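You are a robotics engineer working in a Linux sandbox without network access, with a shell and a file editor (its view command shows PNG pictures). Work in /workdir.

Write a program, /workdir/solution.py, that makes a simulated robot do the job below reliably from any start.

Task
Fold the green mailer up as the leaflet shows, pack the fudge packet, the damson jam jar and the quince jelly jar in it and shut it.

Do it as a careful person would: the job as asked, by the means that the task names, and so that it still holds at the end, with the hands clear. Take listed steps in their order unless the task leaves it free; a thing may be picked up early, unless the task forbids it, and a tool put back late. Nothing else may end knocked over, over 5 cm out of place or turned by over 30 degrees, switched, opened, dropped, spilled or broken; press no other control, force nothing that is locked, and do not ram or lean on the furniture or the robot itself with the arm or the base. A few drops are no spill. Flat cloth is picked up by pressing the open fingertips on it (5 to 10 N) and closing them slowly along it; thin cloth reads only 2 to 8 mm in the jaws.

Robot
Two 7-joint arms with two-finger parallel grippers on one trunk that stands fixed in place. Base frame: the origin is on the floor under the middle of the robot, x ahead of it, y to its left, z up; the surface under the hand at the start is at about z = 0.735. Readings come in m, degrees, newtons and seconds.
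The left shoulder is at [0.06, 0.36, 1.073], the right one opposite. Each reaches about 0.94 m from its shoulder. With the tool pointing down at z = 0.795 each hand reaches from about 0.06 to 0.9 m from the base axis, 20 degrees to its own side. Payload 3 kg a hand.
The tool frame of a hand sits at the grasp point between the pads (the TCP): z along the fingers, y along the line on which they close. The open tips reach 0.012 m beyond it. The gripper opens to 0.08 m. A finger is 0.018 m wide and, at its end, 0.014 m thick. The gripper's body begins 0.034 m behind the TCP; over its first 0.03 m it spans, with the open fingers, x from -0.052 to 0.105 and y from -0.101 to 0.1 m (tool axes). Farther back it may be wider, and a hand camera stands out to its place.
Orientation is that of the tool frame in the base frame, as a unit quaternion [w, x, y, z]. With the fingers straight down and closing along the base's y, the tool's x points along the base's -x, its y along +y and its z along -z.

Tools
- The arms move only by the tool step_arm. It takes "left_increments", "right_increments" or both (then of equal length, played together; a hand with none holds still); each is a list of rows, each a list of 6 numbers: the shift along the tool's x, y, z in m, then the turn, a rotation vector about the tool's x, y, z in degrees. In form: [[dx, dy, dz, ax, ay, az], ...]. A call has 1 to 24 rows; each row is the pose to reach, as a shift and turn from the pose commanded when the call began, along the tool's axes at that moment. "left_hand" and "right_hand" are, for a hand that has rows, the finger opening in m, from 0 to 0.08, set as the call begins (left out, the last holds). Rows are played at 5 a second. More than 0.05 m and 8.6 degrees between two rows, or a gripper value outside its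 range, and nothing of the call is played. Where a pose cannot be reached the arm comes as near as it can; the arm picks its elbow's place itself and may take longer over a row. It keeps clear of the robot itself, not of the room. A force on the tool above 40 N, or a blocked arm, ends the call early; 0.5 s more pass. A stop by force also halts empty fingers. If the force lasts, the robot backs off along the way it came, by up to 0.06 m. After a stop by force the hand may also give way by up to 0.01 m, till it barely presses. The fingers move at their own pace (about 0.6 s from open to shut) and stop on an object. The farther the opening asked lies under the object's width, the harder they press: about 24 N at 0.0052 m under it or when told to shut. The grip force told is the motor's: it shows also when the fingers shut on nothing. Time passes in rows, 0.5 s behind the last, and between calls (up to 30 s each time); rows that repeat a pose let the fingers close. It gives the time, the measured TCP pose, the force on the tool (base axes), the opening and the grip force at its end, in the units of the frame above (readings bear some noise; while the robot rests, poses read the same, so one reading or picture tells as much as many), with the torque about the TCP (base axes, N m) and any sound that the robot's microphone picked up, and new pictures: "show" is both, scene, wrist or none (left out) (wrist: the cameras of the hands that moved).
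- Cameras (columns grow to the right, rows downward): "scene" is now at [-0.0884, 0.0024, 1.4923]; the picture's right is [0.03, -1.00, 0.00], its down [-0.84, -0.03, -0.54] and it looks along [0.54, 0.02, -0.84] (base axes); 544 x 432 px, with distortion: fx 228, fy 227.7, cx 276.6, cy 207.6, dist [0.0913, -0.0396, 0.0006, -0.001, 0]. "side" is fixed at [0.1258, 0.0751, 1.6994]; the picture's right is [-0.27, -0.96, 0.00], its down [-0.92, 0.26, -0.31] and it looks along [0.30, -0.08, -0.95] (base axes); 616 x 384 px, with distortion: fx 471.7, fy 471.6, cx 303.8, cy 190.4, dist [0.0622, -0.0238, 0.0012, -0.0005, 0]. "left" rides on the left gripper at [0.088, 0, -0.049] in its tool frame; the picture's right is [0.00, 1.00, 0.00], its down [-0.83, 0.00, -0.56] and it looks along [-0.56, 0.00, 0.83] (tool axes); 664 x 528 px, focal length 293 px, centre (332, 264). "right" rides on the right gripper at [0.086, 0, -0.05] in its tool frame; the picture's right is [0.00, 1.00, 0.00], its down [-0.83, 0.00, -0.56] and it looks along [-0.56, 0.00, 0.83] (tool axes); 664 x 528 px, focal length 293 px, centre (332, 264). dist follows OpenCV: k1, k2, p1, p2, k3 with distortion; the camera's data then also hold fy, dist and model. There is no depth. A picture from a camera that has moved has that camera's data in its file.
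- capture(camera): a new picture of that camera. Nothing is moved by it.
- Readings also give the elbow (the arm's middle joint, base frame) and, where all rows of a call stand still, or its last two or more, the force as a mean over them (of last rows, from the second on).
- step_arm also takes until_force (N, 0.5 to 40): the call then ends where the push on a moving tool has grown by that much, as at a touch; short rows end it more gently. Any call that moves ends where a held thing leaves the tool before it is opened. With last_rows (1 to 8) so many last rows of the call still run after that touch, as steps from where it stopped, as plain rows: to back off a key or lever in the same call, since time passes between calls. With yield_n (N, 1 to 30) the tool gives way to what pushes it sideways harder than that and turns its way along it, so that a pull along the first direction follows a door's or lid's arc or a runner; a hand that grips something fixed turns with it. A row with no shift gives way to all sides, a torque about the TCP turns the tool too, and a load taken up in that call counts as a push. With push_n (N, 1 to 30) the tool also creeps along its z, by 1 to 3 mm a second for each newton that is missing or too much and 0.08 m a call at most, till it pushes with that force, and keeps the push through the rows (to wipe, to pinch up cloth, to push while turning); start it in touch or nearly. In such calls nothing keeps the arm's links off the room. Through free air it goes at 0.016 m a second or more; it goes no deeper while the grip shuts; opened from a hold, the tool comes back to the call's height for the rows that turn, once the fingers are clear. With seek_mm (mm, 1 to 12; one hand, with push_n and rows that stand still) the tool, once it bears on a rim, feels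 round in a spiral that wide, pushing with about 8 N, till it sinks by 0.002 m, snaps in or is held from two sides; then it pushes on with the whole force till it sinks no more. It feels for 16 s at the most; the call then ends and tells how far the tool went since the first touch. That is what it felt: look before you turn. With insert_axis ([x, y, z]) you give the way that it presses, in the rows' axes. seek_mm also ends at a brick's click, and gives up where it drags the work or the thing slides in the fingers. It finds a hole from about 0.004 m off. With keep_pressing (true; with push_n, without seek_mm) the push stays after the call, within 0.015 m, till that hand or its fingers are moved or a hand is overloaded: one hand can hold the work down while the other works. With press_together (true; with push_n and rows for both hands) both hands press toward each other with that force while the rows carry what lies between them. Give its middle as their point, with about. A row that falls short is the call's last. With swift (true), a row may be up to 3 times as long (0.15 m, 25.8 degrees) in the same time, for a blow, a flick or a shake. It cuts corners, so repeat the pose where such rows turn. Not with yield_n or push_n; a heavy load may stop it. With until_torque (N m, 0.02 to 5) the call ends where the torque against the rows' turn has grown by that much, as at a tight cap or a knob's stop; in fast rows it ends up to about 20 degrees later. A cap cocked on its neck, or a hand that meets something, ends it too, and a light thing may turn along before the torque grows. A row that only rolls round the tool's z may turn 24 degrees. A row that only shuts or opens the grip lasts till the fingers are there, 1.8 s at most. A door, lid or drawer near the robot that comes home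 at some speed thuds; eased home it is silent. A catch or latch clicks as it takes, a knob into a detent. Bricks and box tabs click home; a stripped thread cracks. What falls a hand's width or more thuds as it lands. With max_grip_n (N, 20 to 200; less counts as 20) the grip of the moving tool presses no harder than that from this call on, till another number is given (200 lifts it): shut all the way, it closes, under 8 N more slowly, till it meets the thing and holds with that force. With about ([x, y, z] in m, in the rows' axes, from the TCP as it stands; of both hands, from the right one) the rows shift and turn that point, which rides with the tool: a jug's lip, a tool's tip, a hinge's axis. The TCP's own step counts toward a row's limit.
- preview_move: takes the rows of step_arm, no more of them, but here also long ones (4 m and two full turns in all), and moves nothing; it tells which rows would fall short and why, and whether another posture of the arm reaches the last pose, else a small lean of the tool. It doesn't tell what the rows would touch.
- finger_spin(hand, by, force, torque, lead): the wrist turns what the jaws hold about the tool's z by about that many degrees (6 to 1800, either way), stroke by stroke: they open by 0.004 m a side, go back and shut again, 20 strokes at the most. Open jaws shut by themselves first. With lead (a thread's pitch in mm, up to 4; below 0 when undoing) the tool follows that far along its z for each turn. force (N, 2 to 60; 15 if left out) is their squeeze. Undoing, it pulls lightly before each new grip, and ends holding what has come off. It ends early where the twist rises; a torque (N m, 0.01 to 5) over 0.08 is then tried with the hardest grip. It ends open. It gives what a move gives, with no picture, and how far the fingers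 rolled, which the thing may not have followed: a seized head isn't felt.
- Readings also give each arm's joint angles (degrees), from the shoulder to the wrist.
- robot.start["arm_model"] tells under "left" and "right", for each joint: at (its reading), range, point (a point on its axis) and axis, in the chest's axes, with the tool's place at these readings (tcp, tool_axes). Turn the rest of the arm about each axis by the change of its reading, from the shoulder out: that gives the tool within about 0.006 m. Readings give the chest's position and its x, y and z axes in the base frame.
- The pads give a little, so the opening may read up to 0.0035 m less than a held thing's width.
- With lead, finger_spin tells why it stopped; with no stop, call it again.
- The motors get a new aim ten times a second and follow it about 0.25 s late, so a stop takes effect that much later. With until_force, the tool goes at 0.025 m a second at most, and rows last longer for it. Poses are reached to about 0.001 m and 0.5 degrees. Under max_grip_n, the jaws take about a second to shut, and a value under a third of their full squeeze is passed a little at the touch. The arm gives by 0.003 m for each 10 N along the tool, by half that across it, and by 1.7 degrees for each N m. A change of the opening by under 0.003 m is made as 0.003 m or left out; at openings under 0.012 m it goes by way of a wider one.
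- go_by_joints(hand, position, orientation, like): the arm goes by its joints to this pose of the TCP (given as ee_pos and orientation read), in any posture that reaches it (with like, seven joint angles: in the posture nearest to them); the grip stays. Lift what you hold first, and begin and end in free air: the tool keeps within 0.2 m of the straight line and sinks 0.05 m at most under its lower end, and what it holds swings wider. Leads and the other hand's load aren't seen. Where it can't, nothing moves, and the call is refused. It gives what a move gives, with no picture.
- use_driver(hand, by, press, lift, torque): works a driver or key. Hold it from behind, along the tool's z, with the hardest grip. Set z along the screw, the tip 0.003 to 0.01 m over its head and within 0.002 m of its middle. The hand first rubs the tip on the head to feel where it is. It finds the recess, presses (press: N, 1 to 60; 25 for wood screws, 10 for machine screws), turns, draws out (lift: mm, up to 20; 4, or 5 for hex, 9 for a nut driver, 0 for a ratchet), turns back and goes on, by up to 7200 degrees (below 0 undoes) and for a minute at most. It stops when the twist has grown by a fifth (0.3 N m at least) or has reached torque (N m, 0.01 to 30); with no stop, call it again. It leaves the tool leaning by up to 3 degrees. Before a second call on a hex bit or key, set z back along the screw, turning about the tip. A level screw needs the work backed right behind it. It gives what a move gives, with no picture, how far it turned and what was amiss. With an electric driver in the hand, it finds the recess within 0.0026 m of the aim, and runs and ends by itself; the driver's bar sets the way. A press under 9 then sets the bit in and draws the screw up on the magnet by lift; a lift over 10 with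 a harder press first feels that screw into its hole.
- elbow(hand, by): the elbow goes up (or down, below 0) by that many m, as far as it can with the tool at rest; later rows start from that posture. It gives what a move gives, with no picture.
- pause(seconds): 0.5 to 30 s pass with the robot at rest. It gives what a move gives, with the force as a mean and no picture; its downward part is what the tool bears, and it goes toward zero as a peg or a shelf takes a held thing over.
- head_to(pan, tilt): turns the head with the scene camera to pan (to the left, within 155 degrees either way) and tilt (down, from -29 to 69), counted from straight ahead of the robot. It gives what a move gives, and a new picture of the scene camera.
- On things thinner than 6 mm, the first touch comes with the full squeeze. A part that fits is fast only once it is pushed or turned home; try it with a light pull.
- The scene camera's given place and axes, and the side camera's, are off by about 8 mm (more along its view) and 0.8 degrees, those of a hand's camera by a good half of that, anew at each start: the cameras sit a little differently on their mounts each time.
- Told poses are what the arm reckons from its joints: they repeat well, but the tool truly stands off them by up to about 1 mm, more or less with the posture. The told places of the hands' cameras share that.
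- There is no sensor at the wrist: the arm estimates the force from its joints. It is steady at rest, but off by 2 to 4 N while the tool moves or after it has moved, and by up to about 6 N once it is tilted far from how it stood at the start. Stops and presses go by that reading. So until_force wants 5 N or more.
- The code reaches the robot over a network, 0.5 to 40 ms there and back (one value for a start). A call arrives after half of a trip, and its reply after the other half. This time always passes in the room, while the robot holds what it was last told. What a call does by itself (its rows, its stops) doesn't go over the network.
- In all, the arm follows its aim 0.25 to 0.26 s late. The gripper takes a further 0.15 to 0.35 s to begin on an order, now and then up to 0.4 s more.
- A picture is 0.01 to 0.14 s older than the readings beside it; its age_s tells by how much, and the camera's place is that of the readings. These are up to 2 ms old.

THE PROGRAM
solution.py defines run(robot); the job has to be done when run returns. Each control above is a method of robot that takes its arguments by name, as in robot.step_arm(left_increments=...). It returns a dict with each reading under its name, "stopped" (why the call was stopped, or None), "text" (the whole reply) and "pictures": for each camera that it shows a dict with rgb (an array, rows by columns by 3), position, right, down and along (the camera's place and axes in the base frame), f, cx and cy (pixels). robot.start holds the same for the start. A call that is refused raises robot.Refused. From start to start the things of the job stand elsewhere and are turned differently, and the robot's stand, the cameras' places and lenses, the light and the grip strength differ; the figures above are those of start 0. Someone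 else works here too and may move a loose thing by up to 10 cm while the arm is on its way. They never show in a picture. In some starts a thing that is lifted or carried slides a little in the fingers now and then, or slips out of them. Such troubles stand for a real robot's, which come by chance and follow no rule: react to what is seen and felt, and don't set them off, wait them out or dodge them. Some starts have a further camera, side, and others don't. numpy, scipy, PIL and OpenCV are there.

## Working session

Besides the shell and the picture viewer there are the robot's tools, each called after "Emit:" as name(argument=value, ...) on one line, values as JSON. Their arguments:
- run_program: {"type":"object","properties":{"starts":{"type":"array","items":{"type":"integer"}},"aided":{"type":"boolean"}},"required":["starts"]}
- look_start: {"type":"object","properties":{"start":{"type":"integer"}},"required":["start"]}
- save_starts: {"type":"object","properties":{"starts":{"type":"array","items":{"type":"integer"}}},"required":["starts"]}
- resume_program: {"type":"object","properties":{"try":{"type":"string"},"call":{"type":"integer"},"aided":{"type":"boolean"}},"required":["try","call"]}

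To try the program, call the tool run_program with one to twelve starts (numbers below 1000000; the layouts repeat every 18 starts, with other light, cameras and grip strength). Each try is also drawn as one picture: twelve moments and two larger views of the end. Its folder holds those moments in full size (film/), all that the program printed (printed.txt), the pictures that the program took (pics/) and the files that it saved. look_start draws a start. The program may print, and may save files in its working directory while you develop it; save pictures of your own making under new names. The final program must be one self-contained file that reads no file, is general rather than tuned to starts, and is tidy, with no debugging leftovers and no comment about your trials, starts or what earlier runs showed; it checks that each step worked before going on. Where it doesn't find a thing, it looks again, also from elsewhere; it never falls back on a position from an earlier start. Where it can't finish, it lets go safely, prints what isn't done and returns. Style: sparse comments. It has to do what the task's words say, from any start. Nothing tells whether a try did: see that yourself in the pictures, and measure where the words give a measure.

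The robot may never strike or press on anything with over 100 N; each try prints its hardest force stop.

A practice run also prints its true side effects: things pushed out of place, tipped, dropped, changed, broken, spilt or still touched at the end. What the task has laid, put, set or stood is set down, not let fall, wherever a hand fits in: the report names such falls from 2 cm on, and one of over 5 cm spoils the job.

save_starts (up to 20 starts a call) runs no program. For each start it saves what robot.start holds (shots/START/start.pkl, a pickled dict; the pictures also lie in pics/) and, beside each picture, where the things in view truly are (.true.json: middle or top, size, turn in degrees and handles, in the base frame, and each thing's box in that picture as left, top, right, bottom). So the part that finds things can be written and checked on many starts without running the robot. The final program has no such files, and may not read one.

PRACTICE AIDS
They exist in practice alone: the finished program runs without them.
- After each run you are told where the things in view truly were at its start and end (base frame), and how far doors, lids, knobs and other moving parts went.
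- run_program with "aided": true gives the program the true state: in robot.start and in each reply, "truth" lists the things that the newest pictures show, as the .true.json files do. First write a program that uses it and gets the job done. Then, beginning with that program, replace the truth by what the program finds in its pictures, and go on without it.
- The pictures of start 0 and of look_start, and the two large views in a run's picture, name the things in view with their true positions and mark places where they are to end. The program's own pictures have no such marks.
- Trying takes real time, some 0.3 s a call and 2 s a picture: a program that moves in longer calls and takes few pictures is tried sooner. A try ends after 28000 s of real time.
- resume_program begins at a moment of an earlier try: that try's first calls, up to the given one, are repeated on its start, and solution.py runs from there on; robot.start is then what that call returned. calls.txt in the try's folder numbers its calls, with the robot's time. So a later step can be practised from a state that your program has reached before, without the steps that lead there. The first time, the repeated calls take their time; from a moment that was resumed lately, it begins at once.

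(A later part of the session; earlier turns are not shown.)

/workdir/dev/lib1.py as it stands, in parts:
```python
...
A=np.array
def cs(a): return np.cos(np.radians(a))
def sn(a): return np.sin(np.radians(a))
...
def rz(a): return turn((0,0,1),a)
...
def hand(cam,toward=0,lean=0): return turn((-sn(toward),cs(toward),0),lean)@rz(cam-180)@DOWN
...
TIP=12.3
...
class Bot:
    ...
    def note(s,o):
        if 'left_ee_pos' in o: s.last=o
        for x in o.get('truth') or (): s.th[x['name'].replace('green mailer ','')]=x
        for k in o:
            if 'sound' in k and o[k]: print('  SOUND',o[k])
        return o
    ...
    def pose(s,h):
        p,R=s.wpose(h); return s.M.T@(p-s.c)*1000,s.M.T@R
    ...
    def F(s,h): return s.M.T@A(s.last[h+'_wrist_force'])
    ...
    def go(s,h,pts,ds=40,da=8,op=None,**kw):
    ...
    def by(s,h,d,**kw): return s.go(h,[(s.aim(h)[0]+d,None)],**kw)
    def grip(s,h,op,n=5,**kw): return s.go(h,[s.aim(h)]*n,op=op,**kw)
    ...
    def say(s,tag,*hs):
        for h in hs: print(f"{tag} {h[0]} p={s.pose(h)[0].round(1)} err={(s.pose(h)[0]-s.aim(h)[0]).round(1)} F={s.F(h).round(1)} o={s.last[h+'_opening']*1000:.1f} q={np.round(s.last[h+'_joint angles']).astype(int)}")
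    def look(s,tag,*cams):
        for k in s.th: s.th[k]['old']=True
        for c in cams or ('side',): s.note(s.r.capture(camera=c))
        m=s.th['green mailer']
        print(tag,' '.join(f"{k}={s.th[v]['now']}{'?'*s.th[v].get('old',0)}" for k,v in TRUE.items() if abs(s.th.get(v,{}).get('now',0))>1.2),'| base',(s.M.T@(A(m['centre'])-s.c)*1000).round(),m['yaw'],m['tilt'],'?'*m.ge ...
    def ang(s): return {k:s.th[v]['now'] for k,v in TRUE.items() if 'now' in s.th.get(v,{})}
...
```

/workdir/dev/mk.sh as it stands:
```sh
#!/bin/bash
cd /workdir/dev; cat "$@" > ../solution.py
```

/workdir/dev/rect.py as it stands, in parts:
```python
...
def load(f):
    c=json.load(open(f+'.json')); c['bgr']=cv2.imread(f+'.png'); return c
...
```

Emit:
resume_program(try="025_start13", call=109, aided=true)

```text
start 13: the program ran to its end; ended at 175 s after 21 calls; force stops 0; side effects: treat box front is still touched; treat box left inner is still touched; picture: runs/029_start13/film.png
truly, at the start (base frame, m): green mailer middle [0.506, -0.042, 0.736], turned 88.0 degrees; fudge packet middle [0.384, -0.267, 0.744], turned -131.0 degrees; green mailer inside top [0.502, -0.042, 0.738], turned 88.0 degrees; damson jam jar middle [0.414, 0.221, 0.755], turned -154.0 degrees; quince jelly jar middle [0.655, 0.285, 0.755], turned -75.0 degrees; green mailer left wall top middle [0.5, -0.2, 0.736], turned to -0.0 degrees (shut 90.0, open 0.0); green mailer left outer wall middle [0.501, -0.165, 0.736], turned to -0.0 degrees (shut 90.0, open 0.0); green mailer left inner wall middle [0.499, -0.234, 0.736], turned to -0.0 degrees (shut 90.0, open 0.0); green mailer left front ear middle [0.581, -0.154, 0.736], turned to -0.0 degrees (shut 90.0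, open 0.0); green mailer right inner wall middle [0.513, 0.149, 0.736], turned to -0.0 degrees (shut 90.0, open 0.0); green mailer left back ear middle [0.423, -0.148, 0.736], turned to 0.0 degrees (shut 90.0, open 0.0); green mailer right wall top middle [0.512, 0.115, 0.736], turned to -0.0 degrees (shut 90.0, open 0.0); green mailer front wall middle [0.586, -0.045, 0.736], turned to 0.0 degrees (shut 90.0, open 0.0); green mailer right outer wall middle [0.51, 0.08, 0.736], turned to -0.0 degrees (shut 90.0, open 0.0); green mailer back wall middle [0.425, -0.04, 0.736], turned to -0.0 degrees (shut 90.0, open 0.0); green mailer left lid wing middle [0.343, -0.139, 0.736], turned to 0.0 degrees (shut 90.0, open 0.0)
truly, at the end (base frame, m): green mailer middle [0.506, -0.043, 0.737], turned 87.0 degrees; fudge packet middle [0.384, -0.267, 0.744], turned -131.0 degrees; green mailer inside top [0.502, -0.043, 0.738], turned 87.0 degrees; damson jam jar middle [0.414, 0.221, 0.755], turned -154.0 degrees; quince jelly jar middle [0.655, 0.285, 0.755], turned -75.0 degrees; green mailer left outer wall middle [0.5, -0.135, 0.768], turned to 87.3 degrees (shut 90.0, open 0.0); green mailer left inner wall middle [0.502, -0.113, 0.777], turned to 83.4 degrees (shut 90.0, open 0.0); green mailer left front ear middle [0.527, -0.132, 0.766], turned to 89.3 degrees (shut 90.0, open 0.0); green mailer left wall top middle [0.5, -0.133, 0.801], turned to 64.9 degrees (shut 90.0, open 0.0); green mailer right front ear middle [0.56, 0.063, 0.767], turned to -0.9 degrees (shut 90.0, open 0.0); green mailer front wall middle [0.554, -0.046, 0.768], turned to 91.4 degrees (shut 90.0, open 0.0); green mailer right outer wall middle [0.512, 0.079, 0.737], turned to 0.8 degrees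 (shut 90.0, open 0.0); green mailer left back ear middle [0.421, -0.147, 0.737], turned to 1.2 degrees (shut 90.0, open 0.0); green mailer right wall top middle [0.514, 0.114, 0.737], turned to -0.0 degrees (shut 90.0, open 0.0); green mailer back wall middle [0.425, -0.038, 0.736], turned to 0.0 degrees (shut 90.0, open 0.0); green mailer right back ear middle [0.433, 0.07, 0.737], turned to 0.5 degrees (shut 90.0, open 0.0)
truly, parts that move: green mailer left wall top turns from 90 (shut) to 0 (open) degrees: -0 at the start, -0 to 93.2 on the way, 64.9 at the end; green mailer left outer wall turns from 90 (shut) to 0 (open) degrees: -0 at the start, -0 to 90.1 on the way, 87.3 at the end; green mailer left inner wall turns from 90 (shut) to 0 (open) degrees: -0 at the start, -0 to 110.4 on the way, 83.4 at the end; green mailer left front ear turns from 90 (shut) to 0 (open) degrees: -0 at the start, -0 to 89.6 on the way, 89.3 at the end; green mailer right inner wall turns from 90 (shut) to 0 (open) degrees: -0 at the start, -0 to -0 on the way, -0 at the end; green mailer left back ear turns from 90 (shut) to 0 (open) degrees: 0 at the start, 0 to 1.4 on the way, 1.2 at the end; green mailer right wall top turns from 90 (shut) to 0 (open) degrees: -0 at the start, -0 to -0 on the way, -0 at the end; green mailer front wall turns from 90 (shut) to 0 (open) degrees: 0 at the start, 0 to 91.4 on the way, 91.4 at the end
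STOP stopped in row 5 (right hand): the held thing left the tool; the commanded pose is now the
p r p=[-86.2   0.   38.4] err=[0.3 0.  0.1] F=[ 0.9  0.7 -1.2] o=9.9 q=[ 32  26  -4 136   5  18  27]
   front=91.3 feL=89.5 outL=89.9 topL=69.4 inL=109.7 | base [1. 1. 2.] 87.0 0 
p r p=[-86.3  -0.2  34.1] err=[ 0.2 -0.2  0.8] F=[-0.9  1.1  3. ] o=9.8 q=[ 32  27  -4 136   5  18  27]
   front=91.3 feL=89.5 outL=90.0 topL=69.0 inL=110.4 | base [1. 1. 2.] 87.0 0 
p r p=[-86.1  -0.5  34. ] err=[ 0.4 -0.5  3.7] F=[-1.6  2.8  9.6] o=9.9 q=[ 32  27  -4 136   5  17  27]
   front=91.3 feL=89.5 outL=89.9 topL=69.3 inL=110.0 | base [1. 1. 2.] 87.0 0 
p r p=[-86.   -0.6  33.9] err=[ 0.5 -0.6  6.6] F=[-3.4  3.4 17.6] o=10.0 q=[ 32  27  -4 136   5  17  27]
   front=91.3 feL=89.5 outL=89.9 topL=70.0 inL=109.1 | base [1. 1. 2.] 87.0 0 
p r p=[-86.   -0.6  33.8] err=[ 0.5 -0.6  9.5] F=[-4.   4.6 21.9] o=10.1 q=[ 32  27  -3 136   5  17  27]
   front=91.3 feL=89.5 outL=89.8 topL=70.8 inL=108.2 | base [1. 1. 1.] 87.0 0 
p r p=[-85.9  -0.6  33.7] err=[ 0.6 -0.6 12.4] F=[-3.3  6.6 29. ] o=10.2 q=[ 32  27  -3 136   5  17  27]
   front=91.3 feL=89.5 outL=89.8 topL=71.5 inL=107.6 | base [1. 1. 2.] 87.0 0 
let go front=91.4 feL=89.3 outL=87.3 topL=64.9 inL=83.4 | base [1. 1. 2.] 87.0 0
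```

```bash
cd /workdir/dev; cat > e11.py <<'E'
def run(robot):
    b=Bot(robot); b.c=A([.507,-.044,.735]); b.M=rz(86.5); b.brave=1
    R=hand(90); X=-86.5
    b.say('0','right'); b.look('  ','right')
    b.go('right',[([X,0,24+TIP],R)],ds=3)
    b.grip('right',0,8,max_grip_n=20); b.say('g','right'); b.look('  ','right')
    for z in(19,15,12,9,7):
        o=b.go('right',[([X,0,z+TIP],R)],ds=.5); b.say('p','right'); b.look('  ','right')
        if o['stopped'] or b.F('right')[2]>31: break
    b.go('right',[([X,0,22+TIP],R)],ds=3);b.grip('right',60); b.look('let go','right')
E
./mk.sh lib1.py e11.py; cat ../runs/029_start13/calls.txt | tail -22 | tr '\n' ';'
```

```text
109 148.8 s capture;110 150.0 s step_arm;111 151.9 s step_arm;112 154.0 s step_arm;113 155.7 s step_arm;114 157.4 s step_arm;115 159.9 s step_arm;116 161.2 s step_arm;117 161.2 s capture;118 163.7 s step_arm;119 163.7 s capture;120 165.4 s step_arm;121 165.4 s capture;122 167.2 s step_arm;123 167.2 s capture;124 168.9 s step_arm;125 168.9 s capture;126 170.6 s step_arm;127 170.6 s capture;128 172.3 s step_arm;129 174.8 s step_arm;130 174.8 s capture;
```

Emit:
resume_program(try="029_start13", call=117, aided=true)

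```text
start 13: the program ran to its end; ended at 176 s after 15 calls; force stops 0; side effects: treat box front is still touched; treat box left inner is still touched; treat box left roll is still touched; picture: runs/030_start13/film.png
truly, at the start (base frame, m): green mailer middle [0.506, -0.042, 0.736], turned 88.0 degrees; fudge packet middle [0.384, -0.267, 0.744], turned -131.0 degrees; green mailer inside top [0.502, -0.042, 0.738], turned 88.0 degrees; damson jam jar middle [0.414, 0.221, 0.755], turned -154.0 degrees; quince jelly jar middle [0.655, 0.285, 0.755], turned -75.0 degrees; green mailer left wall top middle [0.5, -0.2, 0.736], turned to -0.0 degrees (shut 90.0, open 0.0); green mailer left outer wall middle [0.501, -0.165, 0.736], turned to -0.0 degrees (shut 90.0, open 0.0); green mailer left inner wall middle [0.499, -0.234, 0.736], turned to -0.0 degrees (shut 90.0, open 0.0); green mailer left front ear middle [0.581, -0.154, 0.736], turned to -0.0 degrees (shut 90.0, open 0.0); green mailer right inner wall middle [0.513, 0.149, 0.736], turned to -0.0 degrees (shut 90.0, open 0.0); green mailer left back ear middle [0.423, -0.148, 0.736], turned to 0.0 degrees (shut 90.0, open 0.0); green mailer right wall top middle [0.512, 0.115, 0.736], turned to -0.0 degrees (shut 90.0, open 0.0); green mailer front wall middle [0.586, -0.045, 0.736], turned to 0.0 degrees (shut 90.0, open 0.0); green mailer right outer wall middle [0.51, 0.08, 0.736], turned to -0.0 degrees (shut 90.0, open 0.0); green mailer back wall middle [0.425, -0.04, 0.736], turned to -0.0 degrees (shut 90.0, open 0.0); green mailer left lid wing middle [0.343, -0.139, 0.736], turned to 0.0 degrees (shut 90.0, open 0.0)
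truly, at the end (base frame, m): green mailer middle [0.506, -0.043, 0.737], turned 87.0 degrees; fudge packet middle [0.384, -0.267, 0.744], turned -131.0 degrees; green mailer inside top [0.502, -0.043, 0.738], turned 87.0 degrees; damson jam jar middle [0.414, 0.221, 0.755], turned -154.0 degrees; quince jelly jar middle [0.655, 0.285, 0.755], turned -75.0 degrees; green mailer left outer wall middle [0.5, -0.135, 0.768], turned to 87.6 degrees (shut 90.0, open 0.0); green mailer left inner wall middle [0.502, -0.114, 0.776], turned to 84.8 degrees (shut 90.0, open 0.0); green mailer left front ear middle [0.528, -0.132, 0.766], turned to 89.3 degrees (shut 90.0, open 0.0); green mailer left wall top middle [0.501, -0.133, 0.801], turned to 66.0 degrees (shut 90.0, open 0.0); green mailer right front ear middle [0.56, 0.063, 0.767], turned to -0.9 degrees (shut 90.0, open 0.0); green mailer front wall middle [0.554, -0.046, 0.768], turned to 91.3 degrees (shut 90.0, open 0.0); green mailer right outer wall middle [0.513, 0.08, 0.737], turned to 0.8 degrees (shut 90.0, open 0.0); green mailer left back ear middle [0.421, -0.147, 0.737], turned to 1.2 degrees (shut 90.0, open 0.0); green mailer right wall top middle [0.515, 0.114, 0.737], turned to -0.0 degrees (shut 90.0, open 0.0); green mailer back wall middle [0.425, -0.038, 0.737], turned to 0.1 degrees (shut 90.0, open 0.0); green mailer right back ear middle [0.433, 0.07, 0.737], turned to 0.2 degrees (shut 90.0, open 0.0)
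truly, parts that move: green mailer left wall top turns from 90 (shut) to 0 (open) degrees: -0 at the start, -0 to 93.2 on the way, 66 at the end; green mailer left outer wall turns from 90 (shut) to 0 (open) degrees: -0 at the start, -0 to 90.1 on the way, 87.6 at the end; green mailer left inner wall turns from 90 (shut) to 0 (open) degrees: -0 at the start, -0 to 111.2 on the way, 84.8 at the end; green mailer left front ear turns from 90 (shut) to 0 (open) degrees: -0 at the start, -0 to 89.6 on the way, 89.3 at the end; green mailer right inner wall turns from 90 (shut) to 0 (open) degrees: -0 at the start, -0 to -0 on the way, -0 at the end; green mailer left back ear turns from 90 (shut) to 0 (open) degrees: 0 at the start, 0 to 1.4 on the way, 1.2 at the end; green mailer right wall top turns from 90 (shut) to 0 (open) degrees: -0 at the start, -0 to -0 on the way, -0 at the end; green mailer front wall turns from 90 (shut) to 0 (open) degrees: 0 at the start, 0 to 91.3 on the way, 91.3 at the end
0 r p=[-86.2   0.2  38.1] err=[0. 0. 0.] F=[ 0.9  0.7 -1.2] o=9.9 q=[ 32  26  -4 136   5  18  27]
   front=91.3 feL=89.5 outL=89.9 topL=69.4 inL=109.7 | base [1. 1. 2.] 87.0 0 
g r p=[-86.5   0.2  36.6] err=[0.  0.2 0.3] F=[1.5 0.8 1.2] o=9.2 q=[ 32  26  -4 136   5  17  27]
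   front=91.3 feL=89.5 outL=90.0 topL=69.0 inL=111.0 | base [1. 1. 2.] 87.0 0 
p r p=[-86.4   0.1  36.6] err=[0.1 0.1 5.3] F=[-1.3  4.3 12.2] o=9.2 q=[ 32  26  -4 136   5  17  27]
   front=91.3 feL=89.5 outL=90.0 topL=68.9 inL=111.2 | base [1. 1. 1.] 87.0 0 
p r p=[-86.5  -0.2  35. ] err=[ 0.  -0.2  7.7] F=[-3.1  5.1 20.6] o=9.3 q=[ 32  27  -4 136   5  17  27]
   front=91.3 feL=89.5 outL=90.0 topL=68.8 inL=111.2 | base [1. 1. 1.] 87.0 0 
p r p=[-86.4  -0.6  34.2] err=[ 0.1 -0.6  9.9] F=[-3.7  6.8 24.3] o=9.3 q=[ 32  27  -4 136   5  17  27]
   front=91.3 feL=89.5 outL=90.0 topL=69.1 inL=111.0 | base [1. 1. 2.] 87.0 0 
p r p=[-86.4  -0.9  34. ] err=[ 0.1 -0.9 12.7] F=[-4.9  6.3 31.3] o=9.3 q=[ 32  27  -4 136   5  17  27]
   front=91.3 feL=89.5 outL=89.9 topL=70.1 inL=110.0 | base [1. 1. 2.] 87.0 0 
let go front=91.3 feL=89.3 outL=87.6 topL=66.0 inL=84.8 | base [1. 1. 2.] 87.0 0
```

```bash
cd /workdir/shots; python3 - <<'E'
import json,glob,numpy as np
f=sorted(glob.glob('13/pics/*side*.true.json') or glob.glob('13/pics/*scene*.true.json'))[0]
d=json.load(open(f))
d=d if isinstance(d,list) else d.get('truth',d)
for x in d:
    if any(k in x['name'] for k in('left inner','left wall top','left outer','left front ear')) or x['name']=='green mailer': print(x)
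E
cd /workdir/runs/026_start13/pics; python3 -c "
import cv2,numpy as np
ims=[cv2.resize(cv2.imread(f'{n}_right.png')[250:350,280:400],None,fx=5,fy=5,interpolation=cv2.INTER_CUBIC) for n in (138,146,169)]
cv2.imwrite('/tmp/m.png',np.hstack(ims))"
```

```text
Traceback (most recent call last):
  File "<stdin>", line 6, in <module>
  File "<stdin>", line 6, in <genexpr>
TypeError: string indices must be integers, not 'str'
```

View /tmp/m.png

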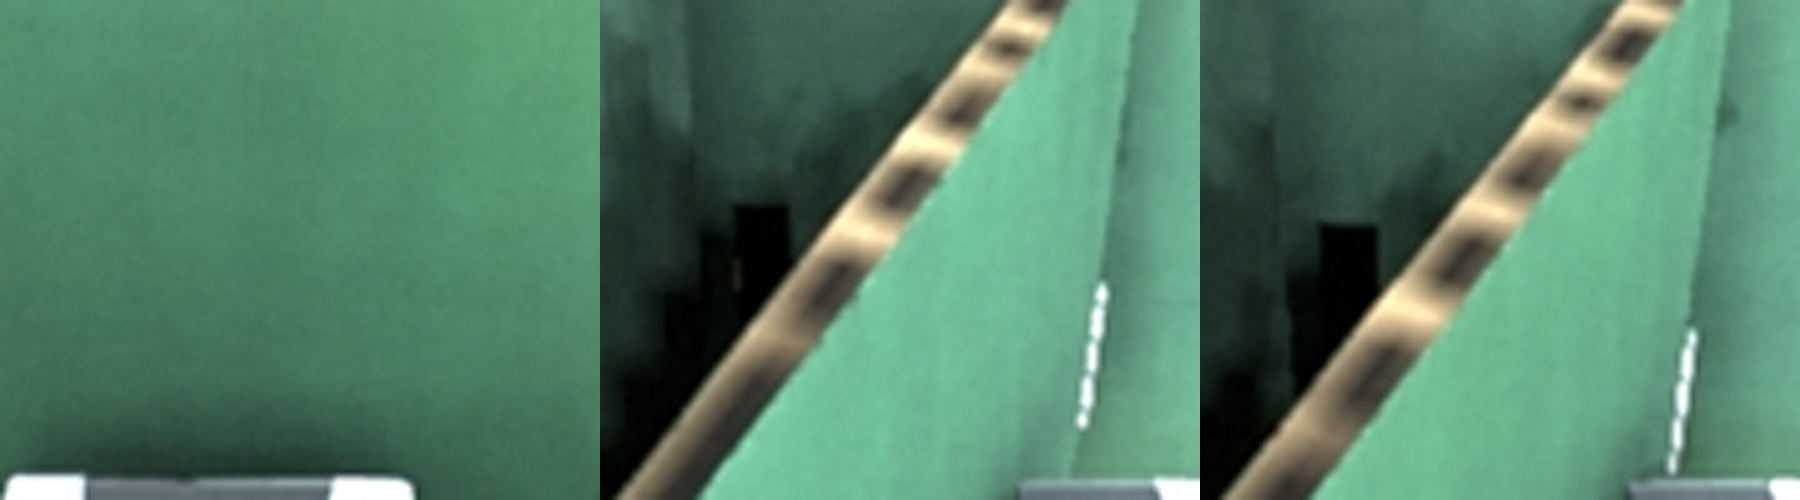

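```bash
cd /workdir/shots; python3 - <<'E'
import json,glob,numpy as np
f=sorted(glob.glob('13/pics/*side*.true.json') or glob.glob('13/pics/*scene*.true.json'))[0]
d=json.load(open(f))
print(d.keys())
for k,v in d.items():
  if isinstance(v,list):
    for x in v:
      if any(k in x['name'] for k in('left inner','left wall top','left outer','left front ear')) or x['name']=='green mailer': print(x)
E
```

```text
dict_keys(['time_s', 'things'])
{'name': 'green mailer', 'centre': [0.506, -0.042, 0.736], 'size': [0.181, 0.098, 0.003], 'yaw': 88.0, 'tilt': 0, 'foot_top_z': [0.735, 0.738], 'box': [267, 175, 342, 232]}
{'name': 'green mailer left wall top', 'centre': [0.5, -0.2, 0.736], 'moves': 'turns', 'axis': [-1.0, 0.04, 0.0], 'pivot': [0.5, -0.196, 0.736], 'now': -0.0, 'shut_open': [90.0, 0.0], 'box': [347, 167, 364, 195]}
{'name': 'green mailer left outer wall', 'centre': [0.501, -0.165, 0.736], 'moves': 'turns', 'axis': [-1.0, 0.04, 0.0], 'pivot': [0.503, -0.133, 0.736], 'now': -0.0, 'shut_open': [90.0, 0.0], 'box': [326, 166, 362, 205]}
{'name': 'green mailer left inner wall', 'centre': [0.499, -0.234, 0.736], 'handles': [[0.498, -0.257, 0.736]], 'moves': 'turns', 'axis': [-1.0, 0.04, 0.0], 'pivot': [0.5, -0.203, 0.736], 'now': -0.0, 'shut_open': [90.0, 0.0], 'box': [349, 160, 383, 194]}
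{'name': 'green mailer left front ear', 'centre': [0.581, -0.154, 0.736], 'handles': [[0.577, -0.169, 0.736]], 'moves': 'turns', 'axis': [-1.0, 0.04, 0.0], 'pivot': [0.584, -0.133, 0.736], 'now': -0.0, 'shut_open': [90.0, 0.0], 'box': [316, 156, 338, 175]}
```

```bash
cd /workdir/shots; python3 - <<'E'
import json,glob,numpy as np
R={}
for s in range(18):
    T={}
    for f in glob.glob(f'{s}/pics/*.true.json'):
        for x in json.load(open(f))['things']: T[x['name'].replace('green mailer ','')]=x
    for k in('outer wall','wall top','inner wall','front ear','back ear','lid wing'):
        if 'left '+k in T and 'right '+k in T:
            for key in('centre','pivot'):
                R.setdefault((k,key),[]).append(np.linalg.norm(np.array(T['left '+k][key])-T['right '+k][key])*500)
for k,v in R.items(): print(k,len(v),np.mean(v).round(2),(np.std(v)/len(v)**.5).round(2))
E
cd /workdir/runs/029_start13/pics; ls | grep png | tr '\n' ' '
```

```text
('back ear', 'centre') 8 108.78 0.06
('back ear', 'pivot') 8 87.34 0.07
('lid wing', 'centre') 6 102.28 0.08
('lid wing', 'pivot') 6 79.55 0.12
('outer wall', 'centre') 8 122.47 0.08
('outer wall', 'pivot') 8 90.83 0.05
('wall top', 'centre') 12 157.32 0.07
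('wall top', 'pivot') 12 153.85 0.05
('inner wall', 'centre') 12 191.26 0.05
('inner wall', 'pivot') 12 160.63 0.07
('front ear', 'centre') 4 108.9 0.08
('front ear', 'pivot') 4 87.37 0.03
139_right.png 148_right.png 150_right.png 152_right.png 155_right.png 157_right.png 159_right.png 162_right.png 
```

```bash
cd /workdir/dev; cat > e11.py <<'E'
def run(robot):
    b=Bot(robot); b.c=A([.507,-.044,.735]); b.M=rz(86.5); b.brave=1
    R=hand(90); X=-87.
    b.look('0','right')
    b.grip('right',50); b.by('right',[0,0,60]); b.look('up','right')
    b.go('right',[([-45,-35,95],hand(90,90,0))],op=80); b.look('view','right')
    b.go('right',[([X,0,95],R)],op=0); b.grip('right',0)
    b.go('right',[([X,0,70+TIP],R)])
    for z in(66,63,60,57,54,51):
        o=b.go('right',[([X,0,z+TIP],R)],ds=.5); b.say('p','right'); b.look('  ','right')
        if o['stopped'] or b.F('right')[2]>31: break
    b.by('right',[0,0,30]); b.go('right',[([-45,-35,95],hand(90,90,0))],op=80); b.look('view','right')
E
./mk.sh lib1.py e11.py
```

```text
(no output)
```

Emit:
resume_program(try="026_start13", call=125, aided=true)

```text
start 13: the program ran to its end; ended at 182 s after 24 calls; force stops 1, the hardest at 40 N; side effects: treat box front is still touched; picture: runs/031_start13/film.png
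truly, at the start (base frame, m): green mailer middle [0.506, -0.042, 0.736], turned 88.0 degrees; fudge packet middle [0.384, -0.267, 0.744], turned -131.0 degrees; green mailer inside top [0.502, -0.042, 0.738], turned 88.0 degrees; damson jam jar middle [0.414, 0.221, 0.755], turned -154.0 degrees; quince jelly jar middle [0.655, 0.285, 0.755], turned -75.0 degrees; green mailer left wall top middle [0.5, -0.2, 0.736], turned to -0.0 degrees (shut 90.0, open 0.0); green mailer left outer wall middle [0.501, -0.165, 0.736], turned to -0.0 degrees (shut 90.0, open 0.0); green mailer left inner wall middle [0.499, -0.234, 0.736], turned to -0.0 degrees (shut 90.0, open 0.0); green mailer left front ear middle [0.581, -0.154, 0.736], turned to -0.0 degrees (shut 90.0, open 0.0); green mailer right inner wall middle [0.513, 0.149, 0.736], turned to -0.0 degrees (shut 90.0, open 0.0); green mailer left back ear middle [0.423, -0.148, 0.736], turned to 0.0 degrees (shut 90.0, open 0.0); green mailer right wall top middle [0.512, 0.115, 0.736], turned to -0.0 degrees (shut 90.0, open 0.0); green mailer front wall middle [0.586, -0.045, 0.736], turned to 0.0 degrees (shut 90.0, open 0.0); green mailer right outer wall middle [0.51, 0.08, 0.736], turned to -0.0 degrees (shut 90.0, open 0.0); green mailer back wall middle [0.425, -0.04, 0.736], turned to -0.0 degrees (shut 90.0, open 0.0); green mailer left lid wing middle [0.343, -0.139, 0.736], turned to 0.0 degrees (shut 90.0, open 0.0)
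truly, at the end (base frame, m): green mailer middle [0.509, -0.044, 0.737], turned 87.0 degrees; fudge packet middle [0.384, -0.267, 0.744], turned -131.0 degrees; green mailer inside top [0.505, -0.044, 0.738], turned 87.0 degrees; damson jam jar middle [0.414, 0.221, 0.755], turned -154.0 degrees; quince jelly jar middle [0.655, 0.285, 0.755], turned -75.0 degrees; green mailer right front ear middle [0.574, 0.061, 0.765], turned to -0.9 degrees (shut 90.0, open 0.0); green mailer left wall top middle [0.503, -0.132, 0.8], turned to 81.2 degrees (shut 90.0, open 0.0); green mailer front wall middle [0.568, -0.048, 0.766], turned to 70.2 degrees (shut 90.0, open 0.0); green mailer left front ear middle [0.542, -0.134, 0.772], turned to 89.1 degrees (shut 90.0, open 0.0); green mailer left inner wall middle [0.504, -0.128, 0.77], turned to 98.1 degrees (shut 90.0, open 0.0); green mailer left outer wall middle [0.503, -0.135, 0.768], turned to 89.3 degrees (shut 90.0, open 0.0); green mailer right outer wall middle [0.516, 0.078, 0.737], turned to 0.7 degrees (shut 90.0, open 0.0); green mailer right wall top middle [0.518, 0.113, 0.737], turned to -0.0 degrees (shut 90.0, open 0.0); green mailer right inner wall middle [0.52, 0.147, 0.738], turned to -0.0 degrees (shut 90.0, open 0.0); green mailer back wall middle [0.428, -0.039, 0.737], turned to 0.2 degrees (shut 90.0, open 0.0); green mailer right back ear middle [0.436, 0.069, 0.737], turned to 0.2 degrees (shut 90.0, open 0.0)
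truly, parts that move: green mailer left wall top turns from 90 (shut) to 0 (open) degrees: -0 at the start, -0 to 85.8 on the way, 81.2 at the end; green mailer left outer wall turns from 90 (shut) to 0 (open) degrees: -0 at the start, -0 to 90 on the way, 89.3 at the end; green mailer left inner wall turns from 90 (shut) to 0 (open) degrees: -0 at the start, -0 to 108.1 on the way, 98.1 at the end; green mailer left front ear turns from 90 (shut) to 0 (open) degrees: -0 at the start, -0 to 90.8 on the way, 89.1 at the end; green mailer right inner wall turns from 90 (shut) to 0 (open) degrees: -0 at the start, -0 to -0 on the way, -0 at the end; green mailer left back ear turns from 90 (shut) to 0 (open) degrees: 0 at the start, 0 to 1.4 on the way, 1.4 at the end; green mailer right wall top turns from 90 (shut) to 0 (open) degrees: -0 at the start, -0 to -0 on the way, -0 at the end; green mailer front wall turns from 90 (shut) to 0 (open) degrees: 0 at the start, 0 to 70.8 on the way, 70.2 at the end
0 front=70.7 feL=89.3 beL=1.4 outL=89.6 topL=71.9 inL=107.1 | base [ 0. -1.  2.] 87.0 0 
up front=70.7 feL=89.3 beL=1.4 outL=89.6 topL=71.9 inL=107.1 | base [ 0. -2.  2.] 87.0 0 
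view front=70.8 feL=89.3 beL=1.4? outL=89.6 topL=71.9 inL=107.1 | base [ 0. -2.  2.] 87.0 0 
p r p=[-86.9  -0.1  79.8] err=[ 0.1 -0.1  1.5] F=[-1.8  0.5  5.1] o=0.0 q=[ 32  20  -4 138   4  23  28]
   front=70.8 feL=89.2 beL=1.4 outL=89.5 topL=74.2 inL=104.9 | base [ 0. -2.  1.] 87.0 0 
p r p=[-86.9  -0.1  79.3] err=[ 0.1 -0.1  4. ] F=[-3.1  2.1 10.2] o=0.0 q=[ 32  20  -4 137   4  23  28]
   front=70.7 feL=89.2 beL=1.4 outL=89.4 topL=77.7 inL=101.5 | base [ 0. -2.  1.] 87.0 0 
p r p=[-86.6   0.   78.9] err=[0.4 0.  6.6] F=[-3.3  4.4 17.5] o=0.0 q=[ 32  20  -4 137   4  23  28]
   front=70.6 feL=89.4 beL=1.4 outL=89.4 topL=80.2 inL=99.1 | base [ 0. -2.  1.] 87.0 0 
  MSG heard: click
p r p=[-86.3  -0.1  78.8] err=[ 0.7 -0.1  9.5] F=[-3.7  6.  22.5] o=0.0 q=[ 32  20  -4 137   4  23  28]
   front=70.5 feL=90.0 beL=1.4 outL=89.6 topL=80.7 inL=98.5 | base [ 0. -2.  2.] 87.0 0 
p r p=[-86.2  -0.1  78.6] err=[ 0.8 -0.1 12.3] F=[-5.2  8.4 29.8] o=0.0 q=[ 32  20  -4 137   4  23  28]
   front=70.4 feL=90.1 beL=1.4 outL=89.6 topL=81.7 inL=97.6 | base [ 0. -2.  1.] 87.0 0 
STOP stopped in row 6 (right hand): the force on the tool passed its limit at 40 N (the reading
p r p=[-85.9  -1.5  78.9] err=[0. 0. 0.] F=[-0.6 -1.   1. ] o=5.8 q=[ 32  20  -4 137   4  23  28]
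   front=70.2 feL=89.1 beL=1.4 outL=89.3 topL=82.0 inL=97.3 | base [ 0. -1.  2.] 87.0 0 
view front=70.2 feL=89.1 beL=1.4? outL=89.3 topL=81.2 inL=98.1 | base [ 0. -2.  2.] 87.0 0
```

```bash
cd /workdir/dev; cat > e11.py <<'E'
def tab(b,n='L'):
    a=b.ang(); o=a['out'+n]; t=o+a['top'+n]; i=t+a['in'+n]
    return f"tabX={90.83+63.02*cs(o)+6.78*cs(t)+63.9*cs(i):.2f} z={1.5+63.02*sn(o)+6.78*sn(t)+63.9*sn(i):.2f} top={a['top'+n]} out={o}"
def run(robot):
    b=Bot(robot); b.c=A([.507,-.044,.735]); b.M=rz(86.5); b.brave=1
    X=-86.3
    b.go('right',[([X,0,24+TIP],hand(90))]*5,op=13)
    for w in(0,4,6,7,8,9,10,11,12,13,14,16):
        o=b.go('right',[([X,0,24+TIP],hand(90+w))],da=.25); b.note(robot.capture(camera='right'))
        print(w,tab(b),'op',round(o['right_opening']*1000,1),o['right_grip_force'],b.F('right').round(1),o['right_moment'])
    b.go('right',[([X,0,24+TIP],hand(90))],da=.5); b.look('back','right'); print(tab(b))
    b.grip('right',50); b.look('let go','right'); print(tab(b))
E
./mk.sh lib1.py e11.py
```

```text
(no output)
```

Emit:
resume_program(try="029_start13", call=115, aided=true)

```text
start 13: the program ran to its end; ended at 185 s after 29 calls; force stops 0; side effects: treat box front is still touched; treat box left inner is still touched; picture: runs/032_start13/film.png
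truly, at the start (base frame, m): green mailer middle [0.506, -0.042, 0.736], turned 88.0 degrees; fudge packet middle [0.384, -0.267, 0.744], turned -131.0 degrees; green mailer inside top [0.502, -0.042, 0.738], turned 88.0 degrees; damson jam jar middle [0.414, 0.221, 0.755], turned -154.0 degrees; quince jelly jar middle [0.655, 0.285, 0.755], turned -75.0 degrees; green mailer left wall top middle [0.5, -0.2, 0.736], turned to -0.0 degrees (shut 90.0, open 0.0); green mailer left outer wall middle [0.501, -0.165, 0.736], turned to -0.0 degrees (shut 90.0, open 0.0); green mailer left inner wall middle [0.499, -0.234, 0.736], turned to -0.0 degrees (shut 90.0, open 0.0); green mailer left front ear middle [0.581, -0.154, 0.736], turned to -0.0 degrees (shut 90.0, open 0.0); green mailer right inner wall middle [0.513, 0.149, 0.736], turned to -0.0 degrees (shut 90.0, open 0.0); green mailer left back ear middle [0.423, -0.148, 0.736], turned to 0.0 degrees (shut 90.0, open 0.0); green mailer right wall top middle [0.512, 0.115, 0.736], turned to -0.0 degrees (shut 90.0, open 0.0); green mailer front wall middle [0.586, -0.045, 0.736], turned to 0.0 degrees (shut 90.0, open 0.0); green mailer right outer wall middle [0.51, 0.08, 0.736], turned to -0.0 degrees (shut 90.0, open 0.0); green mailer back wall middle [0.425, -0.04, 0.736], turned to -0.0 degrees (shut 90.0, open 0.0); green mailer left lid wing middle [0.343, -0.139, 0.736], turned to 0.0 degrees (shut 90.0, open 0.0)
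truly, at the end (base frame, m): green mailer middle [0.506, -0.043, 0.737], turned 87.0 degrees; fudge packet middle [0.384, -0.267, 0.744], turned -131.0 degrees; green mailer inside top [0.502, -0.043, 0.738], turned 87.0 degrees; damson jam jar middle [0.414, 0.221, 0.755], turned -154.0 degrees; quince jelly jar middle [0.655, 0.285, 0.755], turned -75.0 degrees; green mailer left outer wall middle [0.501, -0.135, 0.768], turned to 88.2 degrees (shut 90.0, open 0.0); green mailer left inner wall middle [0.502, -0.116, 0.775], turned to 90.1 degrees (shut 90.0, open 0.0); green mailer left front ear middle [0.528, -0.132, 0.766], turned to 89.3 degrees (shut 90.0, open 0.0); green mailer left wall top middle [0.501, -0.132, 0.801], turned to 66.4 degrees (shut 90.0, open 0.0); green mailer right front ear middle [0.56, 0.063, 0.767], turned to -0.9 degrees (shut 90.0, open 0.0); green mailer front wall middle [0.554, -0.046, 0.768], turned to 91.3 degrees (shut 90.0, open 0.0); green mailer right outer wall middle [0.513, 0.079, 0.737], turned to 0.8 degrees (shut 90.0, open 0.0); green mailer left back ear middle [0.421, -0.147, 0.737], turned to 1.2 degrees (shut 90.0, open 0.0); green mailer right wall top middle [0.515, 0.114, 0.738], turned to -0.0 degrees (shut 90.0, open 0.0); green mailer back wall middle [0.425, -0.038, 0.737], turned to 0.1 degrees (shut 90.0, open 0.0); green mailer right back ear middle [0.433, 0.07, 0.737], turned to 0.2 degrees (shut 90.0, open 0.0)
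truly, parts that move: green mailer left wall top turns from 90 (shut) to 0 (open) degrees: -0 at the start, -0 to 93.2 on the way, 66.4 at the end; green mailer left outer wall turns from 90 (shut) to 0 (open) degrees: -0 at the start, -0 to 90.1 on the way, 88.2 at the end; green mailer left inner wall turns from 90 (shut) to 0 (open) degrees: -0 at the start, -0 to 111.5 on the way, 90.1 at the end; green mailer left front ear turns from 90 (shut) to 0 (open) degrees: -0 at the start, -0 to 89.6 on the way, 89.3 at the end; green mailer right inner wall turns from 90 (shut) to 0 (open) degrees: -0 at the start, -0 to -0 on the way, -0 at the end; green mailer left back ear turns from 90 (shut) to 0 (open) degrees: 0 at the start, 0 to 1.4 on the way, 1.2 at the end; green mailer right wall top turns from 90 (shut) to 0 (open) degrees: -0 at the start, -0 to -0 on the way, -0 at the end; green mailer front wall turns from 90 (shut) to 0 (open) degrees: 0 at the start, 0 to 91.3 on the way, 91.3 at the end
0 tabX=80.45 z=3.10 top=70.2 out=89.7 op 13.3 0.7 [ 1.8  0.3 -0.4] [-0.18, 0.03, 0.1]
4 tabX=81.22 z=3.03 top=70.4 out=89.7 op 13.4 1.3 [ 1.3 -0.2 -0.5] [-0.02, 0.03, 0.04]
6 tabX=81.78 z=3.02 top=70.1 out=89.8 op 13.4 1.5 [ 0.8 -0.7 -0.9] [0.04, 0.02, 0.04]
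7 tabX=82.02 z=3.03 top=69.9 out=89.8 op 13.4 0.8 [ 0.7 -0.6  0. ] [0.07, 0.03, 0.02]
8 tabX=82.36 z=3.04 top=69.7 out=89.8 op 13.4 0.8 [0.4 0.1 0.2] [0.1, -0.03, 0.01]
9 tabX=82.36 z=3.04 top=69.7 out=89.8 op 13.4 1.2 [ 0.2 -0.4  0. ] [0.11, -0.03, 0.01]
10 tabX=82.81 z=3.02 top=69.6 out=89.9 op 13.4 0.7 [ 0.1 -0.8  0.4] [0.17, 0.04, 0.02]
11 tabX=83.83 z=3.05 top=69.1 out=89.9 op 13.2 2.3 [-1.3  0.   0.3] [0.12, -0.01, 0.0]
12 tabX=84.28 z=3.05 top=69.0 out=90.0 op 13.3 3.3 [-1.1  0.4  0. ] [0.1, 0.0, 0.03]
13 tabX=84.51 z=3.07 top=68.8 out=90.0 op 13.4 3.2 [-0.6  0.2  0. ] [0.08, 0.02, 0.02]
14 tabX=84.51 z=3.08 top=68.7 out=90.0 op 13.8 4.2 [-0.4  0.6  0. ] [0.04, 0.0, -0.01]
16 tabX=84.52 z=3.10 top=68.5 out=90.0 op 14.1 5.7 [-0.6  0.1 -0.2] [0.01, 0.01, -0.14]
STOP stopped in row 11 (right hand): the held thing left the tool; the commanded pose is now th
back front=91.3 feL=89.5 outL=90.0 topL=68.3 inL=111.4 | base [1. 1. 2.] 87.0 0 
tabX=84.20 z=3.13 top=68.3 out=90.0
let go front=91.3 feL=89.3 outL=88.2 topL=66.4 inL=90.1 | base [1. 1. 2.] 87.0 0 
tabX=59.38 z=9.63 top=66.4 out=88.2
```

```bash
cd /workdir/dev; cat > e11.py <<'E'
def tab(b,n='L'):
    a=b.ang(); o=a['out'+n]; t=o+a['top'+n]; i=t+a['in'+n]
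    return f"tabX={90.83+63.02*cs(o)+6.78*cs(t)+63.9*cs(i):.2f} z={1.5+63.02*sn(o)+6.78*sn(t)+63.9*sn(i):.2f} top={a['top'+n]} out={o}"
def run(robot):
    b=Bot(robot); b.c=A([.507,-.044,.735]); b.M=rz(86.5); b.brave=1
    X=-86.5; R=hand(90)
    def st(t): b.note(robot.capture(camera='right')); print(t,tab(b),b.pose('right')[0].round(1),b.F('right').round(1))
    b.go('right',[([X,0,23+TIP],R)]*6,op=0,max_grip_n=20); st('pinch')
    b.go('right',[([X,0,11.5+TIP],R)],ds=1); st('press')
    b.grip('right',24); st('open')
    b.go('right',[([X-1,0,8+TIP],R)],ds=.5); st('press')
    b.by('right',[0,0,70]); st('off')
    b.grip('left',50); b.look('free','right')
E
./mk.sh lib1.py e11.py
```

```text
(no output)
```

Emit:
resume_program(try="029_start13", call=115, aided=true)

```text
start 13: the program ran to its end; ended at 172 s after 12 calls; force stops 0; side effects: none; picture: runs/033_start13/film.png
truly, at the start (base frame, m): green mailer middle [0.506, -0.042, 0.736], turned 88.0 degrees; fudge packet middle [0.384, -0.267, 0.744], turned -131.0 degrees; green mailer inside top [0.502, -0.042, 0.738], turned 88.0 degrees; damson jam jar middle [0.414, 0.221, 0.755], turned -154.0 degrees; quince jelly jar middle [0.655, 0.285, 0.755], turned -75.0 degrees; green mailer left wall top middle [0.5, -0.2, 0.736], turned to -0.0 degrees (shut 90.0, open 0.0); green mailer left outer wall middle [0.501, -0.165, 0.736], turned to -0.0 degrees (shut 90.0, open 0.0); green mailer left inner wall middle [0.499, -0.234, 0.736], turned to -0.0 degrees (shut 90.0, open 0.0); green mailer left front ear middle [0.581, -0.154, 0.736], turned to -0.0 degrees (shut 90.0, open 0.0); green mailer right inner wall middle [0.513, 0.149, 0.736], turned to -0.0 degrees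 (shut 90.0, open 0.0); green mailer left back ear middle [0.423, -0.148, 0.736], turned to 0.0 degrees (shut 90.0, open 0.0); green mailer right wall top middle [0.512, 0.115, 0.736], turned to -0.0 degrees (shut 90.0, open 0.0); green mailer front wall middle [0.586, -0.045, 0.736], turned to 0.0 degrees (shut 90.0, open 0.0); green mailer right outer wall middle [0.51, 0.08, 0.736], turned to -0.0 degrees (shut 90.0, open 0.0); green mailer back wall middle [0.425, -0.04, 0.736], turned to -0.0 degrees (shut 90.0, open 0.0); green mailer left lid wing middle [0.343, -0.139, 0.736], turned to 0.0 degrees (shut 90.0, open 0.0)
truly, at the end (base frame, m): green mailer middle [0.505, -0.043, 0.737], turned 87.0 degrees; fudge packet middle [0.384, -0.267, 0.744], turned -131.0 degrees; green mailer inside top [0.501, -0.043, 0.738], turned 87.0 degrees; damson jam jar middle [0.414, 0.221, 0.755], turned -154.0 degrees; quince jelly jar middle [0.655, 0.285, 0.755], turned -75.0 degrees; green mailer left inner wall middle [0.499, -0.145, 0.801], turned to 64.3 degrees (shut 90.0, open 0.0); green mailer right front ear middle [0.57, 0.063, 0.765], turned to -0.9 degrees (shut 90.0, open 0.0); green mailer left wall top middle [0.498, -0.174, 0.787], turned to 48.0 degrees (shut 90.0, open 0.0); green mailer front wall middle [0.564, -0.046, 0.766], turned to 70.9 degrees (shut 90.0, open 0.0); green mailer left outer wall middle [0.499, -0.154, 0.76], turned to 48.8 degrees (shut 90.0, open 0.0); green mailer right outer wall middle [0.512, 0.08, 0.737], turned to 0.6 degrees (shut 90.0, open 0.0); green mailer right wall top middle [0.514, 0.114, 0.737], turned to -0.0 degrees (shut 90.0, open 0.0); green mailer left back ear middle [0.42, -0.147, 0.737], turned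 to 1.2 degrees (shut 90.0, open 0.0); green mailer right back ear middle [0.432, 0.07, 0.737], turned to 0.6 degrees (shut 90.0, open 0.0); green mailer right inner wall middle [0.516, 0.148, 0.738], turned to -0.0 degrees (shut 90.0, open 0.0); green mailer back wall middle [0.424, -0.038, 0.737], turned to -0.0 degrees (shut 90.0, open 0.0)
truly, parts that move: green mailer left wall top turns from 90 (shut) to 0 (open) degrees: -0 at the start, -0 to 75.3 on the way, 48 at the end; green mailer left outer wall turns from 90 (shut) to 0 (open) degrees: -0 at the start, -0 to 90 on the way, 48.8 at the end; green mailer left inner wall turns from 90 (shut) to 0 (open) degrees: -0 at the start, -0 to 110.9 on the way, 64.3 at the end; green mailer left front ear turns from 90 (shut) to 0 (open) degrees: -0 at the start, -0 to 89.5 on the way, 87.1 at the end; green mailer right inner wall turns from 90 (shut) to 0 (open) degrees: -0 at the start, -0 to -0 on the way, -0 at the end; green mailer left back ear turns from 90 (shut) to 0 (open) degrees: 0 at the start, 0 to 1.2 on the way, 1.2 at the end; green mailer right wall top turns from 90 (shut) to 0 (open) degrees: -0 at the start, -0 to -0 on the way, -0 at the end; green mailer front wall turns from 90 (shut) to 0 (open) degrees: 0 at the start, 0 to 91.4 on the way, 70.9 at the end
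pinch tabX=84.60 z=3.02 top=69.3 out=90.0 [-86.4  -0.5  36.5] [1.1 1.2 2.3]
press tabX=84.60 z=3.03 top=69.2 out=90.0 [-86.3  -1.2  35.4] [-4.3  6.9 27.8]
open tabX=73.03 z=4.40 top=68.5 out=89.2 [-86.4  -0.8  35.5] [ 1.3  1.  -0.7]
press tabX=72.33 z=3.76 top=75.3 out=89.1 [-85.6  -1.2  33.7] [-1.8  9.5 30.8]
off tabX=69.15 z=75.52 top=48.1 out=50.2 [-88.   -0.4  90.4] [-0.   0.4 -0.6]
free front=70.9 feL=87.1? outL=48.8 topL=48.0 inL=64.3 | base [1. 2. 2.] 87.0 0
```

```bash
cd /workdir/dev; cat > e11.py <<'E'
def tab(b,n='L'):
    a=b.ang(); o=a['out'+n]; t=o+a['top'+n]; i=t+a['in'+n]
    return f"tabX={90.83+63.02*cs(o)+6.78*cs(t)+63.9*cs(i):.2f} z={1.5+63.02*sn(o)+6.78*sn(t)+63.9*sn(i):.2f} top={a['top'+n]} out={o}"
def run(robot):
    b=Bot(robot); b.c=A([.507,-.044,.735]); b.M=rz(86.5); b.brave=1
    R=hand(90)
    def st(t): b.note(robot.capture(camera='right')); print(t,tab(b),b.pose('right')[0].round(1),b.F('right').round(1),b.last['right_opening'])
    st('0'); h=b.last['right_opening']*500
    for x,z in((-82,24),(-83.5,24),(-83.5,18),(-83.5,14),(-81.5,13),(-79.5,12),(-78,11)):
        o=b.go('right',[([x-h,0,z+TIP],R)],ds=.5); st((x,z))
        if 'click' in o['text']: break
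    b.grip('right',30); b.go('right',[([-87,0,100],R)],ds=10); st('off')
    b.grip('left',50); b.look('free','right')
E
./mk.sh lib1.py e11.py
```

```text
(no output)
```

Emit:
resume_program(try="029_start13", call=115, aided=true)

```text
start 13: the program ran to its end; ended at 182 s after 20 calls; force stops 0; side effects: none; picture: runs/034_start13/film.png
truly, at the start (base frame, m): green mailer middle [0.506, -0.042, 0.736], turned 88.0 degrees; fudge packet middle [0.384, -0.267, 0.744], turned -131.0 degrees; green mailer inside top [0.502, -0.042, 0.738], turned 88.0 degrees; damson jam jar middle [0.414, 0.221, 0.755], turned -154.0 degrees; quince jelly jar middle [0.655, 0.285, 0.755], turned -75.0 degrees; green mailer left wall top middle [0.5, -0.2, 0.736], turned to -0.0 degrees (shut 90.0, open 0.0); green mailer left outer wall middle [0.501, -0.165, 0.736], turned to -0.0 degrees (shut 90.0, open 0.0); green mailer left inner wall middle [0.499, -0.234, 0.736], turned to -0.0 degrees (shut 90.0, open 0.0); green mailer left front ear middle [0.581, -0.154, 0.736], turned to -0.0 degrees (shut 90.0, open 0.0); green mailer right inner wall middle [0.513, 0.149, 0.736], turned to -0.0 degrees (shut 90.0, open 0.0); green mailer left back ear middle [0.423, -0.148, 0.736], turned to 0.0 degrees (shut 90.0, open 0.0); green mailer right wall top middle [0.512, 0.115, 0.736], turned to -0.0 degrees (shut 90.0, open 0.0); green mailer front wall middle [0.586, -0.045, 0.736], turned to 0.0 degrees (shut 90.0, open 0.0); green mailer right outer wall middle [0.51, 0.08, 0.736], turned to -0.0 degrees (shut 90.0, open 0.0); green mailer back wall middle [0.425, -0.04, 0.736], turned to -0.0 degrees (shut 90.0, open 0.0); green mailer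 left lid wing middle [0.343, -0.139, 0.736], turned to 0.0 degrees (shut 90.0, open 0.0)
truly, at the end (base frame, m): green mailer middle [0.505, -0.043, 0.737], turned 87.0 degrees; fudge packet middle [0.384, -0.267, 0.744], turned -131.0 degrees; green mailer inside top [0.501, -0.042, 0.738], turned 87.0 degrees; damson jam jar middle [0.414, 0.221, 0.755], turned -154.0 degrees; quince jelly jar middle [0.655, 0.285, 0.755], turned -75.0 degrees; green mailer left wall top middle [0.5, -0.13, 0.801], turned to 70.3 degrees (shut 90.0, open 0.0); green mailer right front ear middle [0.56, 0.063, 0.767], turned to -0.9 degrees (shut 90.0, open 0.0); green mailer left inner wall middle [0.501, -0.125, 0.771], turned to 105.1 degrees (shut 90.0, open 0.0); green mailer front wall middle [0.554, -0.045, 0.768], turned to 91.3 degrees (shut 90.0, open 0.0); green mailer left outer wall middle [0.5, -0.134, 0.768], turned to 89.6 degrees (shut 90.0, open 0.0); green mailer right outer wall middle [0.513, 0.08, 0.737], turned to 0.8 degrees (shut 90.0, open 0.0); green mailer right wall top middle [0.515, 0.114, 0.737], turned to -0.0 degrees (shut 90.0, open 0.0); green mailer left back ear middle [0.42, -0.147, 0.737], turned to 1.2 degrees (shut 90.0, open 0.0); green mailer right back ear middle [0.433, 0.071, 0.737], turned to 0.2 degrees (shut 90.0, open 0.0); green mailer right inner wall middle [0.517, 0.148, 0.738], turned to -0.0 degrees (shut 90.0, open 0.0); green mailer back wall middle [0.425, -0.038, 0.736], turned to 0.1 degrees (shut 90.0, open 0.0)
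truly, parts that move: green mailer left wall top turns from 90 (shut) to 0 (open) degrees: -0 at the start, -0 to 72.6 on the way, 70.3 at the end; green mailer left outer wall turns from 90 (shut) to 0 (open) degrees: -0 at the start, -0 to 89.7 on the way, 89.6 at the end; green mailer left inner wall turns from 90 (shut) to 0 (open) degrees: -0 at the start, -0 to 105.2 on the way, 105.1 at the end; green mailer left front ear turns from 90 (shut) to 0 (open) degrees: -0 at the start, -0 to 89.4 on the way, 89.4 at the end; green mailer right inner wall turns from 90 (shut) to 0 (open) degrees: -0 at the start, -0 to -0 on the way, -0 at the end; green mailer left back ear turns from 90 (shut) to 0 (open) degrees: 0 at the start, 0 to 1.2 on the way, 1.2 at the end; green mailer right wall top turns from 90 (shut) to 0 (open) degrees: -0 at the start, -0 to -0 on the way, -0 at the end; green mailer front wall turns from 90 (shut) to 0 (open) degrees: 0 at the start, 0 to 91.3 on the way, 91.3 at the end
0 tabX=71.12 z=4.35 top=72.6 out=89.1 [-82.6   1.3  37.7] [ 0.1 -0.2 -0.3] 0.0187
(-82, 24) tabX=78.40 z=3.15 top=71.6 out=89.5 [-89.6  -0.6  37.1] [6.3 0.6 0. ] 0.0184
(-83.5, 24) tabX=78.85 z=3.13 top=71.2 out=89.6 [-90.5  -0.6  37.1] [6.8 0.6 0.3] 0.0185
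(-83.5, 18) tabX=79.42 z=3.12 top=70.9 out=89.6 [-90.1  -0.6  33.8] [7.3 0.5 5.5] 0.0185
(-83.5, 14) tabX=79.42 z=3.12 top=70.9 out=89.6 [-90.1  -0.8  33.7] [ 5.1  3.5 14.4] 0.0183
(-81.5, 13) tabX=79.42 z=3.12 top=70.9 out=89.6 [-89.9  -0.9  33.7] [-0.4  5.1 18. ] 0.0181
(-79.5, 12) tabX=79.53 z=3.11 top=70.9 out=89.6 [-89.2  -1.1  34. ] [-3.5  5.7 20.9] 0.018
(-78, 11) tabX=79.53 z=3.09 top=70.9 out=89.7 [-88.6  -1.5  33.8] [-5.5  6.3 23.8] 0.0179
off tabX=79.33 z=3.19 top=70.3 out=89.6 [-88.   -0.1  99.8] [-0.2  0.4 -0.4] 0.0298
free front=91.3 feL=89.4? outL=89.6 topL=70.3 inL=105.1 | base [1. 2. 2.] 87.0 0
```

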